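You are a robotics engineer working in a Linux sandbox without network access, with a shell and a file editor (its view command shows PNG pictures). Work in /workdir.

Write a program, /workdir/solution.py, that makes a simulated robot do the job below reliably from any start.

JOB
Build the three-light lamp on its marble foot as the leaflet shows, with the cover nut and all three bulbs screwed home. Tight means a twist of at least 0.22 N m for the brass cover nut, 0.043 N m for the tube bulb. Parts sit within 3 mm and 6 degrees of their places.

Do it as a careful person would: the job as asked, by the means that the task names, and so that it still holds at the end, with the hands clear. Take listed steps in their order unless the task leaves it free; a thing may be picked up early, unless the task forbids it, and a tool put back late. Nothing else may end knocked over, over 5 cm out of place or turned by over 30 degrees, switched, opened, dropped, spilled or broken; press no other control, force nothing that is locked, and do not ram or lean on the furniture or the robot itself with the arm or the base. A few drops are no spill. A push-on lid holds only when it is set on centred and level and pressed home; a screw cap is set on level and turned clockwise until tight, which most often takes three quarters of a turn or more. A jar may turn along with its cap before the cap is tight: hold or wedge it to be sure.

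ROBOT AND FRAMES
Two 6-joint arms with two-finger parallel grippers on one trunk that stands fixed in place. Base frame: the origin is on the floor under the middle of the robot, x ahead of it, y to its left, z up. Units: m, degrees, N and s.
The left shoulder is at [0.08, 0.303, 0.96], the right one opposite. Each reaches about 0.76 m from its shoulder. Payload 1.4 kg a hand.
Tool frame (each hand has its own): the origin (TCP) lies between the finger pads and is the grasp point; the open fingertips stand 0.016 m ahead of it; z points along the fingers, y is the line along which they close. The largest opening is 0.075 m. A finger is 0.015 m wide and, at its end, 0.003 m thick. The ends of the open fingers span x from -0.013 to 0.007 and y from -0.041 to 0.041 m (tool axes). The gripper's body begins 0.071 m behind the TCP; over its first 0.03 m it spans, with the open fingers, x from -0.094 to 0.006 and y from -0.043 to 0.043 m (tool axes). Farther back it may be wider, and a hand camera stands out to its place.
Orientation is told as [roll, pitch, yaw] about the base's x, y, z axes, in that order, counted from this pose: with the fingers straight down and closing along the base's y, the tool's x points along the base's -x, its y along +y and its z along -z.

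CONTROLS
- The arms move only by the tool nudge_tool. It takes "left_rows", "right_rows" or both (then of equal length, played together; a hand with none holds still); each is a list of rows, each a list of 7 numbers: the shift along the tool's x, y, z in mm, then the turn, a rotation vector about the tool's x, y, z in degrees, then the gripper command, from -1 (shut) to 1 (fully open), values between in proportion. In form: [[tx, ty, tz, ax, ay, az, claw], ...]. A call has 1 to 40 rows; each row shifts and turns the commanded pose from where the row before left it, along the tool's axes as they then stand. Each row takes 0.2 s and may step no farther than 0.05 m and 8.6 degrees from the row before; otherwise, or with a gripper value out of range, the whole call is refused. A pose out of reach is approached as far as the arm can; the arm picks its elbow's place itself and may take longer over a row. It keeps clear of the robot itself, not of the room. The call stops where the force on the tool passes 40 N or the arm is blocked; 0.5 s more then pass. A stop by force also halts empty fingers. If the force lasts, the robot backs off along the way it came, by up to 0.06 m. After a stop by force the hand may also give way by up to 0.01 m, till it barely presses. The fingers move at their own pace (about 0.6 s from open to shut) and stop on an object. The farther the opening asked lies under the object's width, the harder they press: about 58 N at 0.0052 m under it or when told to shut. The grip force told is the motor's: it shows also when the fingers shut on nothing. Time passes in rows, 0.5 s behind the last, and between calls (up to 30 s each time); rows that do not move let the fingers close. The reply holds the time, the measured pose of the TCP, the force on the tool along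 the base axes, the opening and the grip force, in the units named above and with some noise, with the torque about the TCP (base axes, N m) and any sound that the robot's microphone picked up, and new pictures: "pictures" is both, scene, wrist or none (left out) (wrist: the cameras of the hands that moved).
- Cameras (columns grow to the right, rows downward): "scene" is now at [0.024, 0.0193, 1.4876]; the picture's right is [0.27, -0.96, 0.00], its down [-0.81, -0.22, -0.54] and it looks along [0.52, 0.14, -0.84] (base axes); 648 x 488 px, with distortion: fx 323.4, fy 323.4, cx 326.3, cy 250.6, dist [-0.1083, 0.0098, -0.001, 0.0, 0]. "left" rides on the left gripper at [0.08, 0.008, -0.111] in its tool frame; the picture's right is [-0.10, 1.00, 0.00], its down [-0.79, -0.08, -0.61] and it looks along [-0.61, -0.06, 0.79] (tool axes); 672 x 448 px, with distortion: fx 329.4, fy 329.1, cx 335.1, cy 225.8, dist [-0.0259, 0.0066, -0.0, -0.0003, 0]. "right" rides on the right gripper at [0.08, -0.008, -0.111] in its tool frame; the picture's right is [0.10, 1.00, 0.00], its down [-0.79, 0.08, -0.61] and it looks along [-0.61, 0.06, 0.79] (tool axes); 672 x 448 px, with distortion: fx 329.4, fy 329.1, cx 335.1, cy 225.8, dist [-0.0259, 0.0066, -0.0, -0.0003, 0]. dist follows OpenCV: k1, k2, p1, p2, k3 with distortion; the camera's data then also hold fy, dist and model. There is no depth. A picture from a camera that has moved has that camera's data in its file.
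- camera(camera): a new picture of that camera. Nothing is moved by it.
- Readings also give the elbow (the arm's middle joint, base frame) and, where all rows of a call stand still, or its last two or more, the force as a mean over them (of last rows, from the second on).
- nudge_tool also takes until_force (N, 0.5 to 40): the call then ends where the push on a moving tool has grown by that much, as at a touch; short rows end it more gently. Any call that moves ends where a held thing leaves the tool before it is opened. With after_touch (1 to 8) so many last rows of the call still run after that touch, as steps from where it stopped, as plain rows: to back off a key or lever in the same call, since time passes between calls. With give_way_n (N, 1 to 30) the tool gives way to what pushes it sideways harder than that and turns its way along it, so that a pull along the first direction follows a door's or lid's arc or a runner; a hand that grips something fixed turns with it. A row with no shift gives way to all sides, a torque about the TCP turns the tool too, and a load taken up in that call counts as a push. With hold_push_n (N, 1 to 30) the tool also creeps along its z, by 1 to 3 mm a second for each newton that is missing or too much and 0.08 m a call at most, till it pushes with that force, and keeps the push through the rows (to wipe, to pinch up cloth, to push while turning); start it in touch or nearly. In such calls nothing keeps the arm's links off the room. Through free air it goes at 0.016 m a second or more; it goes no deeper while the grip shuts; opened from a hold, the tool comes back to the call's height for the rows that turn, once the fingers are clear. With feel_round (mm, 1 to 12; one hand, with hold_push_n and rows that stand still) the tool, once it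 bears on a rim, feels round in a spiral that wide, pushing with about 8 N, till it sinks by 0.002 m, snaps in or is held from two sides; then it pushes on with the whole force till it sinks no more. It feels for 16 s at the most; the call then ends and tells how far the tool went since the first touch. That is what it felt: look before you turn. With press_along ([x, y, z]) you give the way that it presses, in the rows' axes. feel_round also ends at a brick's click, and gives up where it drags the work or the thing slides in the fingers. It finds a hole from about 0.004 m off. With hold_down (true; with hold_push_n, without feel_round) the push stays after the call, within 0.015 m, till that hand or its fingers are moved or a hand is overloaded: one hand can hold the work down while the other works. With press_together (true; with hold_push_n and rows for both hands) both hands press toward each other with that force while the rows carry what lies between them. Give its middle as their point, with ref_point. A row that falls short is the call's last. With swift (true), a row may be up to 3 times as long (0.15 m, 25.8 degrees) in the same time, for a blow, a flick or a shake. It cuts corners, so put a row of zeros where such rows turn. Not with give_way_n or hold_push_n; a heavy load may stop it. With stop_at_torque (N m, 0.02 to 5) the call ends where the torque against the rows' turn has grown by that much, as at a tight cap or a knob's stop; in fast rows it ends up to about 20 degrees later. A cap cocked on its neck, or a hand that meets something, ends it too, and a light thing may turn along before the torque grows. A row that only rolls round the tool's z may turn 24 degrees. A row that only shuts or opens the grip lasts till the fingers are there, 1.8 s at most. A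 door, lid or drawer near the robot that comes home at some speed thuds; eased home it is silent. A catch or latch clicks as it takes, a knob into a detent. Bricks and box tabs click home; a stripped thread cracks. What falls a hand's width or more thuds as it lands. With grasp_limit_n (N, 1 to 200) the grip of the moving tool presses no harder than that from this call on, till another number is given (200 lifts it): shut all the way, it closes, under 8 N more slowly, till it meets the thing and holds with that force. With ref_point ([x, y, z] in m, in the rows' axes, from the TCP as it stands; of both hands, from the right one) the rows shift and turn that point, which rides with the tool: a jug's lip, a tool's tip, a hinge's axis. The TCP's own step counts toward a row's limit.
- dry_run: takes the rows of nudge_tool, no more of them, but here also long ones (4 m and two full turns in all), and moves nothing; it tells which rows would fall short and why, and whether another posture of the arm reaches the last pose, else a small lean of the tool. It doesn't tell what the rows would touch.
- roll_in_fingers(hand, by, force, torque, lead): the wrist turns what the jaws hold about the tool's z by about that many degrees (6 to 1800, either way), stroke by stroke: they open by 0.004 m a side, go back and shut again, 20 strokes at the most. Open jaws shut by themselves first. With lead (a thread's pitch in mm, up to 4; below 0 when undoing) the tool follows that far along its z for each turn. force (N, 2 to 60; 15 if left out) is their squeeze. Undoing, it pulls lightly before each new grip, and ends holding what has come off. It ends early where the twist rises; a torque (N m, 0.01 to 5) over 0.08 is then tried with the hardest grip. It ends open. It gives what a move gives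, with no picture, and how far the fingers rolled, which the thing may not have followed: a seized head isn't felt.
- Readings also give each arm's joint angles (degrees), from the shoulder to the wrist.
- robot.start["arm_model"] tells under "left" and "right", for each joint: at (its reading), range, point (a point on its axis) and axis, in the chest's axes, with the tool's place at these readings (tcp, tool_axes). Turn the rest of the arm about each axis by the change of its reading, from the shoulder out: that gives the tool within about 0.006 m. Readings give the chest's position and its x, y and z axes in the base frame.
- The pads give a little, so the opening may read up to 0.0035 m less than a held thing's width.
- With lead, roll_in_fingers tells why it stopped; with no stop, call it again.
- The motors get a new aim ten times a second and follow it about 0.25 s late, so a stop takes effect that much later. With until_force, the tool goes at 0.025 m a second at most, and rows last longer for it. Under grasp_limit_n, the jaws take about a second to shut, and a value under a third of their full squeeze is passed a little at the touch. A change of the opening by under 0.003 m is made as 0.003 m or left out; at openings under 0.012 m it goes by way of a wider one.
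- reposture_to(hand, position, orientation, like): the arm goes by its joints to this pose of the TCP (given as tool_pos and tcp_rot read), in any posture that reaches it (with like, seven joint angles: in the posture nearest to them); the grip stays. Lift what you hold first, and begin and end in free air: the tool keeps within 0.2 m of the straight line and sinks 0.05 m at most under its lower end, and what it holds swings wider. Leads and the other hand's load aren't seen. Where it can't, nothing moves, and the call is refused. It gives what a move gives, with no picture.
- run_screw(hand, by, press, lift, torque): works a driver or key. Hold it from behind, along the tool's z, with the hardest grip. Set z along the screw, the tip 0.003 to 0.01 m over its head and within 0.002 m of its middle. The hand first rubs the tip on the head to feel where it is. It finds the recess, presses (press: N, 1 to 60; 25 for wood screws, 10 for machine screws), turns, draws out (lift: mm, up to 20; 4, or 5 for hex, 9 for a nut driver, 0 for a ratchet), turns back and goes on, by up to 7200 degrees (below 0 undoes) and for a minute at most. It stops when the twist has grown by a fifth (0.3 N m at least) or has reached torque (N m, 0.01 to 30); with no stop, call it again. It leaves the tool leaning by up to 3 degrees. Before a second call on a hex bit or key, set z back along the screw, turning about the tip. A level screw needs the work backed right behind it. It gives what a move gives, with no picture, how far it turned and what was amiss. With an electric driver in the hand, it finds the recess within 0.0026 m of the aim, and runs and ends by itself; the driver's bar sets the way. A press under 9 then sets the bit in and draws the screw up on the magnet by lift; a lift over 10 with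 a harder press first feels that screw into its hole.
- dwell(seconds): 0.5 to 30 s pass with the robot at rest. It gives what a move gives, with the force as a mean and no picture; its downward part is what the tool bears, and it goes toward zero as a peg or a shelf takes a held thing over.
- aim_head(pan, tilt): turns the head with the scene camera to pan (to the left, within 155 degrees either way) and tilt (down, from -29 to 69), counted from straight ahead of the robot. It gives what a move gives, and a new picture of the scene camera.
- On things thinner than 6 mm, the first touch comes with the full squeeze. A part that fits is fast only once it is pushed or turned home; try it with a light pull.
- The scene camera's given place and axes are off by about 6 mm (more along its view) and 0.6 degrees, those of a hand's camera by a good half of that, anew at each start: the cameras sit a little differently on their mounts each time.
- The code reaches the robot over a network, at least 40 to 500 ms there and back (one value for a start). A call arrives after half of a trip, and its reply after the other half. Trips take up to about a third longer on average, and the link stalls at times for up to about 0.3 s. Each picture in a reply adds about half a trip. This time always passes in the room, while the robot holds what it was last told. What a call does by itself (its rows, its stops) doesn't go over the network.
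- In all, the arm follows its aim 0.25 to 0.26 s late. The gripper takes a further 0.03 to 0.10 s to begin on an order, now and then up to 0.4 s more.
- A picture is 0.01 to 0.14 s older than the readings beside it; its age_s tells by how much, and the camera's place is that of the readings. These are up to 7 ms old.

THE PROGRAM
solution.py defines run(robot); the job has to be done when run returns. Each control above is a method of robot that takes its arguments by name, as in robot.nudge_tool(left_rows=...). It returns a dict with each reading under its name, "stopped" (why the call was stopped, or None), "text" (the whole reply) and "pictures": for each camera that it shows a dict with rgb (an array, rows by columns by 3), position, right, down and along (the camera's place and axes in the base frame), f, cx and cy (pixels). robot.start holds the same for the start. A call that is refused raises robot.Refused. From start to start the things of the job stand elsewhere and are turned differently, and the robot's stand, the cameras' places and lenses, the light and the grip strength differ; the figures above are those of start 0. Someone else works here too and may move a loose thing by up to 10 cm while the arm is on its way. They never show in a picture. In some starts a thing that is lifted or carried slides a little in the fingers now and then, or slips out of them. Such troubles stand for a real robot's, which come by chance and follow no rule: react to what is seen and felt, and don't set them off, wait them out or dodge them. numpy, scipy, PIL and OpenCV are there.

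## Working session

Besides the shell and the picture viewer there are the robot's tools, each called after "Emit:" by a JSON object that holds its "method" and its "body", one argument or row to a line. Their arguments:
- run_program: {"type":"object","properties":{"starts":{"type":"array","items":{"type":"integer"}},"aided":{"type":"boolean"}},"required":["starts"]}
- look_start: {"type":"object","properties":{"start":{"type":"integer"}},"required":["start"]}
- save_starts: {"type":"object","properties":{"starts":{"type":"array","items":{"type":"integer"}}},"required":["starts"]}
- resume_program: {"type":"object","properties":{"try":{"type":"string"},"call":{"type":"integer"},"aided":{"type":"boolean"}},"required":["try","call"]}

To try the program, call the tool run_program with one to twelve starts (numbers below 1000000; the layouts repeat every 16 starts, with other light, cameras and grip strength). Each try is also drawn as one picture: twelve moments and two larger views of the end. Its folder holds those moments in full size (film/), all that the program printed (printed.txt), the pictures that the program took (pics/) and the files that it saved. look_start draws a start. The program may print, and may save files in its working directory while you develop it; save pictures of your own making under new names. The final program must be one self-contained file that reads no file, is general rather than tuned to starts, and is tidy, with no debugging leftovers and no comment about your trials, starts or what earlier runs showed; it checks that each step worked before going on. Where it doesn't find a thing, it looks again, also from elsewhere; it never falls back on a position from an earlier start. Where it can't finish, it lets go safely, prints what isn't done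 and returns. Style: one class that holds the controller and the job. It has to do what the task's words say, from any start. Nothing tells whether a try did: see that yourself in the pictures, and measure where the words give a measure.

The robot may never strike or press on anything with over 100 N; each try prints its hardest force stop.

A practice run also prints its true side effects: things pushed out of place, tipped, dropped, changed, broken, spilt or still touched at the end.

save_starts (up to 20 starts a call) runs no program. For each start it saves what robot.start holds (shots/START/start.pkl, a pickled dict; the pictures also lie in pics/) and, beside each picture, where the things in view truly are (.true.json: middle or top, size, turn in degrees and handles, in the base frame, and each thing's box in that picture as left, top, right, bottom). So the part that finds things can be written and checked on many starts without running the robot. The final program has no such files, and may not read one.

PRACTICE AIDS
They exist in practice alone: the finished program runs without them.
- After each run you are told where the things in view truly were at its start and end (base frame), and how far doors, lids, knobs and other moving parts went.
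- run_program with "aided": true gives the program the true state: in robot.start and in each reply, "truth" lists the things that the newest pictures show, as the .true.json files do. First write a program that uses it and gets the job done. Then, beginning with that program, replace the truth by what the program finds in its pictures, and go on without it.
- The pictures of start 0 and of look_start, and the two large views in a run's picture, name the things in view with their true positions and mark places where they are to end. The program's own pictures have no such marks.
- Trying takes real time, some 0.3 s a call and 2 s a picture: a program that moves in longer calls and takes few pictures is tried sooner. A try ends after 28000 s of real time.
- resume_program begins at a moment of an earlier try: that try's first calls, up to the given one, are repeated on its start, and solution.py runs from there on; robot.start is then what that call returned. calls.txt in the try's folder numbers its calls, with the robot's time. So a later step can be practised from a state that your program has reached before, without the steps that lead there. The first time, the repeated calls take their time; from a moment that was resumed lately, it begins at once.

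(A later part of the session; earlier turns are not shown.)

View /workdir/tmp/a.png

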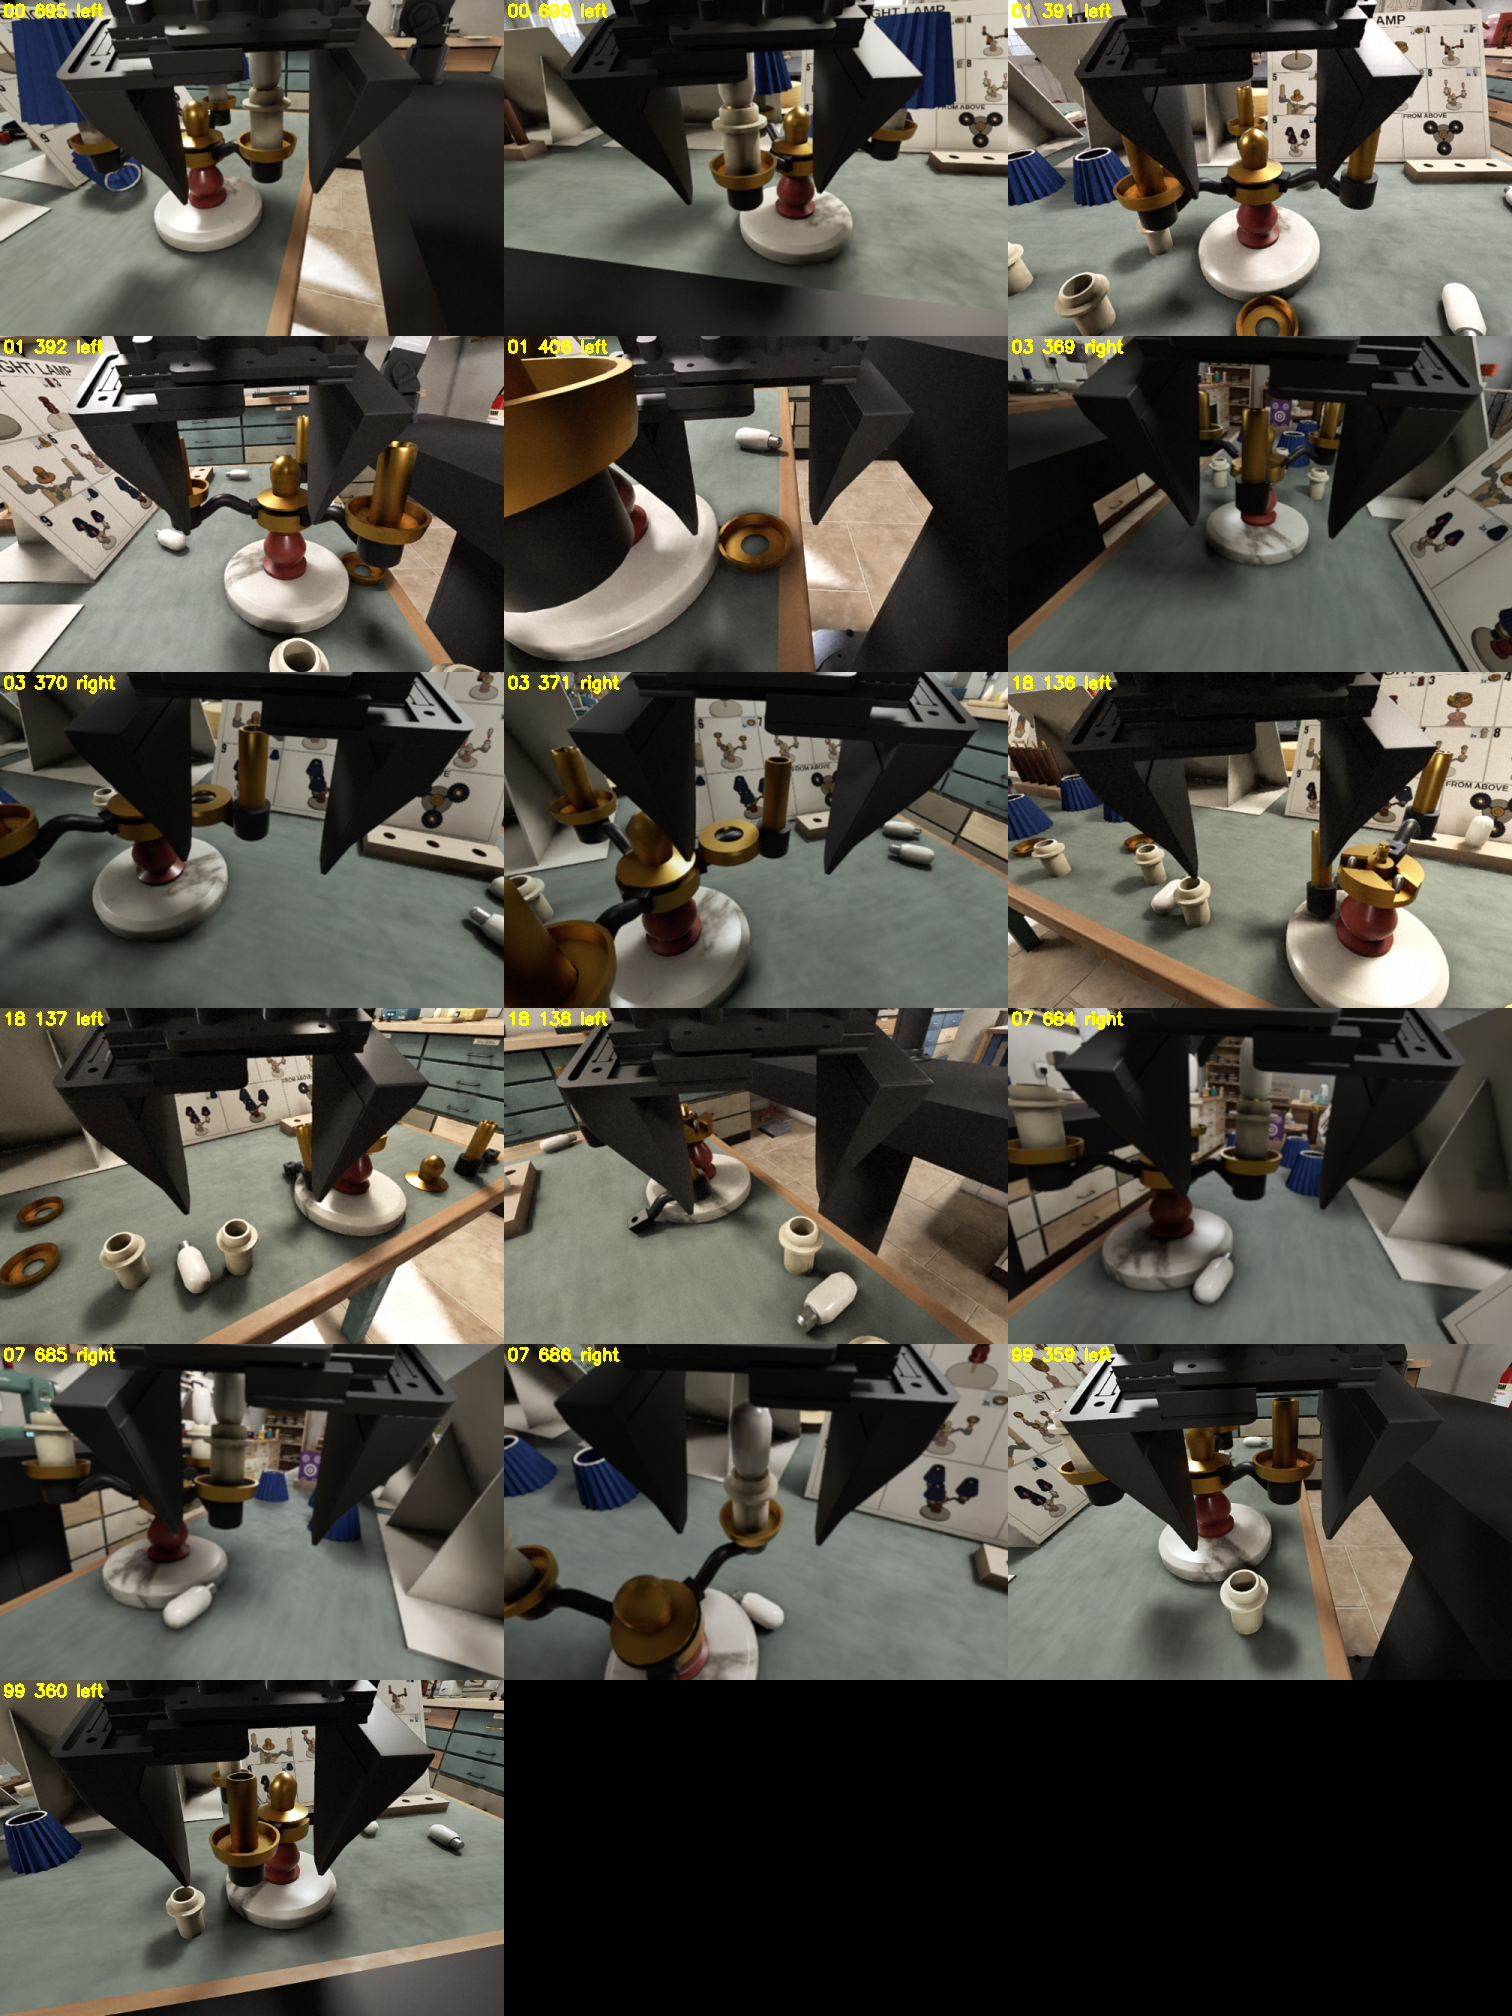

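```bash
cd /workdir && ls && wc -l src/*.py
```

```text
__pycache__
build.py
devlib.py
devrun.py
dims.py
dv.py
errfit.py
final.py
fits.py
kin.py
kin0.py
lg
mont.py
pics
rect.py
runs
sfm.py
shots
sol_dev.py
solution.py
src
src_029
src_034
src_036
src_038
src_039
start0
t_ba.py
tmp
zoom.py
   310 src/a_head.py
   143 src/b1_shapes.py
   157 src/b2_fit.py
   270 src/b3_find.py
   130 src/b4_plan.py
   209 src/c_ctl.py
   105 src/d_look.py
   318 src/e_plan.py
   223 src/f_skill.py
   201 src/g_hand.py
   136 src/h_job.py
  2202 total
```

```bash
cd /workdir && cat src/h_job.py src/g_hand.py
```

```text
    # ------------------------------------------------------------ the job

    def follow(self, part, leg):
        """Takes a thing, if it isn't held yet, and does a leg of its way that ends off the lamp."""
        if not np.isfinite(leg.cost):
            raise Setback(f"no way to move the {part.kind}")
        self.say("leg", part.kind, leg.way, leg.hand, leg.cost)  #D
        if not part.hand:
            self.take(part, leg.hand, leg.hold)
        if leg.way == "table":
            self.set_down(part, leg.T)
        elif leg.way == "air":
            self.hand_over(part, leg)

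    def clear(self, part):
        """Moves a part out of the lamp's way."""
        starts = self.start_holds(part)
        ends = {hand: np.where(HOLDS[part.kind].builds, 0, np.inf) for hand in HANDS}
        part.cleared = True
        self.follow(part, self.best_leg(self.plan_relays(part, starts, ends), starts))

    def make_room(self, part):
        """Moves the nearest loose part away from one that can't be taken or, failing that, has it looked at again."""
        skin = cKDTree(carry(part.T, SHAPES[part.kind].skin))
        near = [(skin.query(carry(other.T, SHAPES[other.kind].skin))[0].min(), other)
                for kind in SEATS for other in self.loose(kind) if other is not part]
        for gap, other in sorted(near, key=lambda pair: pair[0]):
            if gap < 0.04 and self.start_holds(other):
                self.clear(other)
                raise Setback(f"the {other.kind} stood too near the {part.kind}")
        self.lose(part, "can't be taken as it seems to lie")

    def place_foot(self, foot):
        if norm(foot.T[:2, 3] - self.site[:2, 3]) > 0.02 and not self.lamp():
            starts, room, legs = self.start_holds(foot), self.room(but=[foot]), []
            for hand, start in starts.items():
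                ends = self.hold_costs(hand, "foot", self.site, BACK, room, building=True).reshape(-1, 36)
                tilts, spins = np.divmod(start.index, 36)
                turns = np.arange(-17, 19)
                costs = start.costs[:, None] + ends[tilts[:, None], (spins[:, None] + turns) % 36] + (turns / 9) ** 2
                k, turn = np.unravel_index(costs.argmin(), costs.shape)
                legs.append(Record(way="table", hand=hand, hold=k, cost=costs.min(), T=self.site @ SPINS[turns[turn]]))
            self.follow(foot, self.best_leg(legs, starts))
        foot.stack, foot.perch, foot.tight = STEM, np.eye(4), True
        self.move_lamp(pose(foot.T[:3, 3] - self.site[:3, 3]))

    def bring(self, kind, stack):
        """Does the next leg of the way of a part to its seat."""
        parts = [part for part in self.loose(kind) if part.hand] or self.loose(kind)
        seat = self.seat(kind, stack)
        ends = self.end_holds(parts[0], seat)
        for detours in (False, True):
            leg, part = min([(self.plan_move(part, seat, ends, detours), part) for part in parts], key=lambda pair: pair[0].cost)
            if leg.cost < 6:
                break
        if not (np.isfinite(leg.cost) or part.hand):
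            self.make_room(part)
        self.follow(part, leg)
        if leg.way == "direct":
            self.mark(f"mount {kind} {stack}")  #D
            self.mount(part, stack)

    def open_places(self):
        """The kinds and stacks of the parts that aren't home yet, in the leaflet's order, far arms first."""
        stacks = sorted(range(3), key=lambda stack: -round(self.seat("arm", stack)[0, 3], 1)) + [STEM]
        return [(kind, stack) for kind in ["foot", *SEATS] for stack in stacks
                if stack in stacks_of(kind) and not ((part := self.mounted(kind, stack)) and part.tight)]

    def next_step(self):
        kind, stack = self.open_places()[0]
        self.mark(f"{kind} {stack}")  #D
        if self.traces or not (self.mounted(kind, stack) or self.loose(kind)):
            self.seek({kind})
        elif part := self.mounted(kind, stack):
            self.tighten(part)
        elif kind != "foot":
            self.bring(kind, stack)
        else:
            foot = self.loose("foot")[0]
            parts = [part for part in self.parts if part.kind in SEATS and not (foot.hand or self.lamp())]
            part = next((part for part in parts if part.hand), None) or next(
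                (part for part in parts if not part.cleared and self.in_the_way(part)), None)
            self.clear(part) if part else self.place_foot(foot)

    def recover(self):
        """Brings empty hands away from whatever they were at."""
        empty = [hand for hand in HANDS if not self.held(hand)]
        for hand in empty:
            if self.opening[hand] < 0.07:
                self.draw_back(hand, max(self.opening[hand], self.width(hand) + 0.02))
        for hand in empty + empty:
            with suppress(Setback):
                self.park(hand)

    def leave(self):
        """Puts down what is still held, and takes the hands clear."""
        for hand in HANDS:
            with suppress(Setback):
                if part := self.held(hand):
                    self.clear(part)
            with suppress(Setback):
                self.park(hand)

    def work(self):
        left = np.inf
        while self.open_places() and self.setbacks < LIMIT:
            try:
                self.next_step()
            except (Setback, self.robot.Refused) as setback:
                print(f"Setback: {setback}.")
                self.say("SETBACK", setback)  #D
                self.setbacks += 1
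                self.recover()
            if len(self.open_places()) < left:
                self.setbacks, left = 0, len(self.open_places())

    def build(self):
        self.survey()
        for _ in range(2):
            with suppress(Setback):
                if (kinds := self.missing().keys() - {"block"}) or self.traces:
                    self.seek(kinds)
        if not self.loose("foot"):
            print("Not done: the lamp's foot wasn't found.")
            return
        self.site = self.plan_site()
        self.work()
        self.leave()
        self.mark("end")  #D
        left = Counter(kind for kind, _ in self.open_places())
        print("Not done: " + ", ".join(f"{count} x {kind}" for kind, count in left.items()) if left else "The lamp is built.")


def run(robot):
    LampBuilder(robot).build()

    # ------------------------------------------------------------ taking and putting

    def close_on(self, part, hand, index, check):
        """Brings an open hand to a hold and shuts it. `check` finds the thing anew in a picture."""
        holds = HOLDS[part.kind]
        self.travel(hand, part.T @ holds.T[index] @ pose((0, 0, -BACK)), holds.opening[index], pictures="wrist")
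        check(part, self.view(hand))
        self.settle(hand, part.T @ holds.T[index] @ pose((0, 0, -0.025)))
        check(part, self.look(hand))
        tool = part.T @ holds.T[index]
        self.glide(hand, tool, step=0.008)
        if norm(self.tool(hand)[:3, 3] - tool[:3, 3]) > 7.5 * MM:
            raise Setback(f"the fingers met something beside the {part.kind}")
        width = self.grip(hand, 0, SQUEEZE[part.kind])
        self.say("gripped", part.kind, hand, holds.tilt[index] / DEG, (inv(tool) @ self.tool(hand))[:3, 3] / MM,  #D
                 (width - holds.width[index]) / MM, self.reply[f"{hand}_grasp_force"])  #D
        return -6 * MM < width - holds.width[index] < 4.5 * MM

    def attach(self, part, hand, index):
        hold = inv(part.T) @ self.tool(hand)
        part.hold = hold @ pose((0, (inv(hold) @ HOLDS[part.kind].T[index])[1, 3], 0))
        part.hand, part.hold_index, part.width, part.firm = hand, index, self.width(hand), True

    def take(self, part, hand, index):
        """Picks a thing up from where it rests."""
        self.park(OTHER[hand])
        if not self.close_on(part, hand, index, self.check_resting):
            self.lose(part, "wasn't between the fingers")
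        self.attach(part, hand, index)
        self.glide(hand, shifted(self.goal(hand), (BACK + DROOP.get(part.kind, 0)) * UP), step=0.015, pictures="wrist")
        self.rebase(hand)
        self.check_firm(part, self.view(hand))

    def draw_back(self, hand, opening, **options):
        self.grip(hand, opening)
        self.glide(hand, self.goal(hand) @ pose((0, 0, -BACK)), step=0.02, **options)

    def set_down(self, part, T):
        hand = part.hand
        self.travel(hand, shifted(T, 0.04 * UP) @ part.hold, pictures="wrist")
        self.check_hold(part, self.view(hand))
        self.settle(hand, shifted(T, 0.014 * UP) @ part.hold)
        self.glide(hand, shifted(T, -(4 * MM + DROOP.get(part.kind, 0)) * UP) @ part.hold, step=0.004)
        self.say("set down", (part.T - T)[:3, 3] / MM, turn_between(T, part.T) / DEG, self.reply[f"{hand}_force"])  #D
        part.hand, part.T = None, shifted(T, (part.T - T)[:3, 3] * (1, 1, 0))
        self.draw_back(hand, HOLDS[part.kind].opening[part.hold_index], pictures="wrist")
        self.check_resting(part, self.view(hand))

    def hand_over(self, part, leg):
        giver, taker = part.hand, OTHER[part.hand]

        def check(part, view):
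            self.check_grip(giver)
            self.check_hold(part, view)

        self.travel(giver, leg.T @ part.hold, pictures="wrist")
        self.check_firm(part, self.view(giver))
        if not self.close_on(part, taker, leg.next_hold, check):
            raise Setback(f"the {taker} hand missed the {part.kind}")
        opening = HOLDS[part.kind].opening[part.hold_index]
        self.attach(part, taker, leg.next_hold)
        self.draw_back(giver, opening)
        self.check_hold(part, self.look(taker))
        self.park(giver)

    def over(self, part, seat, height, aside=(0, 0)):
        """The tool's pose that has a held part so high over a seat, which is given from the foot."""
        return self.site @ seat @ pose((*aside, height)) @ part.hold

    def miss(self, part, seat):
        """Where a held part's mouth is, from where it is when seated."""
        mouth = mouth_of(part.kind)
        return carry(inv(self.site @ seat) @ part.T, mouth) - mouth

    def watch(self, part, stack, seat, across):
        """Takes the empty hand to where its camera sees a held part over its seat, across a direction."""
        helper, entry = OTHER[part.hand], SEATS[part.kind][1] * MM
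        busy = [self.over(part, seat, height) @ pose((0, 0, -back)) for height, back in ((entry, 0), (0, 0), (0, BACK))]
        plan = self.plan_view(helper, carry(self.site @ seat, mouth_of(part.kind) + entry * UP), 22 * DEG, 0.19,
                              [np.arctan2(across[1], across[0])], [part, *self.stacked(stack)], busy)
        if np.isfinite(plan.cost):
            with suppress(Setback):
                self.travel(helper, plan.T, WIDE)

    def line_up(self, part, stack, seat):
        """Brings a held part's mouth just over the top of a stack, by views from two sides."""
        hand, entry = part.hand, SEATS[part.kind][1] * MM
        doubt, sure = np.diag([3.5 * MM, 3.5 * MM, 2.5 * MM]) ** 2, False
        across = carry(part.T, mouth_of(part.kind)) - carry(self.tool(hand), CAMERA)
        self.settle(hand, self.over(part, seat, entry + 0.01))
        for look in range(4):
            if not sure:
                self.watch(part, stack, seat, across)
            self.check_firm(part, view := self.look(hand))
            views = [view, self.look_across(part)]
            if not look:
                self.follow_lamp(views)
            for view in views:
                doubt = self.sight(part, stack, view, doubt)
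            spreads, ways = np.linalg.eigh(doubt[:2, :2])
            sure, across = spreads[1] < (0.8 * MM) ** 2 or look > 1, ways[:, 1]
            self.say("miss", self.miss(part, seat) / MM, sure)  #D
            near = norm(self.miss(part, seat)[:2]) < 5 * MM
            if sure or not near:
                self.settle(hand, self.over(part, seat, entry + (4 if sure else 10) * MM))
                doubt = doubt + (0.3 * MM) ** 2 * np.eye(3)
            if sure and near:
                return

    def lower(self, part, seat, depth, press, step):
        """Lowers a held part, feeling round if it stops early. True if a picture shows it under that depth."""
        hand, turns = part.hand, np.arange(24) * 55 * DEG
        spiral = np.linspace(1.5, 4.5, 24)[:, None] * MM * np.c_[np.cos(turns), np.sin(turns)]
        for feel in (False, True):
            poses, top = [self.goal(hand)], self.miss(part, seat)[2]
            if feel:
                poses += [self.over(part, seat, top + MM)] + [self.over(part, seat, top - 3.5 * MM, at) for at in spiral]
                poses += [self.over(part, seat, top - 4 * MM)]
            poses += self.line(poses[-1], self.over(part, seat, depth - press), step)
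            self.play({hand: poses[1:]}, pictures="wrist")
            self.check_hold(part, self.view(hand))
            self.say("felt" if feel else "lowered", (self.miss(part, seat) - depth * UP) / MM, self.reply[f"{hand}_force"])  #D
            if not part.firm or self.miss(part, seat)[2] < depth:
                return part.firm
        return False

    def make_way(self, hand, T):
        """Takes the other hand off, if the robot would hold this one back from T for it."""
        step = inv(self.aim[hand]) @ self.in_motor_terms(hand, T)
        row = [*step[:3, 3] / MM, *turn_between(np.eye(4), step) / DEG, 1]
        if "other arm" in self.robot.dry_run(**{f"{hand}_rows": [[float(value) for value in row]]})["text"]:
            self.say("make way")  #D
            self.park(OTHER[hand])

    def mount(self, part, stack):
        """Lowers a held part onto its seat, and lets go once it is seen there."""
        hand, kind = part.hand, part.kind
        entry, stop = SEATS[kind][1] * MM, first_perch(kind)[2, 3] * (kind in THREADS)
        for attempt in range(3):
            turn, cost = self.best_turn(part, self.seat(kind, stack))
            if not np.isfinite(cost):
                raise Setback(f"the {kind} can't be brought to its seat as it is held")
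            if not attempt:
                seat = seat_on(np.eye(4), kind, stack) @ turn
                self.travel(hand, self.over(part, seat, entry + 0.025))
            self.line_up(part, STEM if kind == "arm" else stack, seat)
            self.make_way(hand, self.over(part, seat, stop - 0.02))
            if self.lower(part, seat, entry - 4 * MM, 6 * MM, 3 * MM) and self.lower(part, seat, stop + 4 * MM, 9 * MM, 7 * MM):
                break
            self.look(OTHER[hand])  #D
            self.glide(hand, self.over(part, seat, entry + 0.012), step=0.008)
        else:
            if self.setbacks and kind != "bulb":        # it may sit otherwise in the fingers than is thought
                self.clear(part)
                self.lose(part, "doesn't go on, and is to be taken anew")
            raise Setback(f"the {kind} doesn't go on")
        part.stack, part.tight, part.perch = stack, kind not in THREADS, first_perch(kind)
        part.hand, part.T = None, self.seat(kind, stack) @ part.perch
        self.draw_back(hand, HOLDS[kind].opening[part.hold_index], pictures="wrist")
        self.check_seat(part, [self.view(hand), self.look(OTHER[hand])])

    def tighten(self, part):
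        """Turns a nut or a bulb clockwise, stroke by stroke, till it is seen home and goes no farther."""
        thread, (hand, hold, sweep) = THREADS[part.kind], self.plan_strokes(part)
        width = GRIPS[part.kind][0][1] * MM
        opening, lowest, stops, idle, beyond = width + 18 * MM, np.inf, 0, 0, 0

        def at(angle, press=0.0):
            return self.seat(part.kind, part.stack) @ upright(0, 0, part.perch[2, 3] - press * MM, -angle) @ hold

        self.park(OTHER[hand])
        self.travel(hand, at(0) @ pose((0, 0, -BACK)), opening, pictures="wrist")
        self.check_seat(part, [self.view(hand)])
        self.settle(hand, at(0) @ pose((0, 0, -0.025)))
        self.glide(hand, at(0), step=0.008, pictures="wrist")
        while True:
            height = self.check_seat(part, [self.view(hand)])
            home = height < thread.home * MM
            if height < lowest - 0.7 * MM:
                lowest, idle = height, 0
            part.tight = home and (stops >= 2 or beyond > thread.slip)
            if part.tight or stops > 3 or idle > 720 * DEG:
                break
            self.play({hand: [at(0), 0.0]}, grasp_limit_n=thread.squeeze)
            if abs(self.width(hand) - width) > 4 * MM:
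                raise Setback(f"the {part.kind} isn't between the fingers")
            angles = np.linspace(0, sweep, int(sweep / (8 * DEG)) + 2)[1:]
            free = self.play({hand: [at(angle, thread.press * min(1, angle / (25 * DEG))) for angle in angles] + [at(sweep)]},
                             stop_at_torque=thread.twist)
            angle = -turn_between(at(0), self.tool(hand))[2]
            stops, idle, beyond = 0 if free else stops + 1, idle + max(angle, 20 * DEG), home * (beyond + angle)
            self.say("stroke", angle / DEG, stops, self.width(hand) / MM, (self.tool(hand) - at(angle))[:3, 3] / MM, self.reply[f"{hand}_force"], self.reply[f"{hand}_moment"] @ UP * 100)  #D
            self.grip(hand, opening)
            self.say("opened", (self.tool(hand) - at(angle))[:3, 3] / MM)  #D
            back = [at(share * angle) for share in 1 - eased(int(abs(angle) / (14 * DEG)) + 2)]
            self.play({hand: back + back[-1:]}, swift=True, pictures="wrist")
            self.say("back", (self.tool(hand) - at(0))[:3, 3] / MM)  #D
        self.draw_back(hand, opening)
        if not part.tight:
            raise Setback(f"the {part.kind} doesn't come tight")
```

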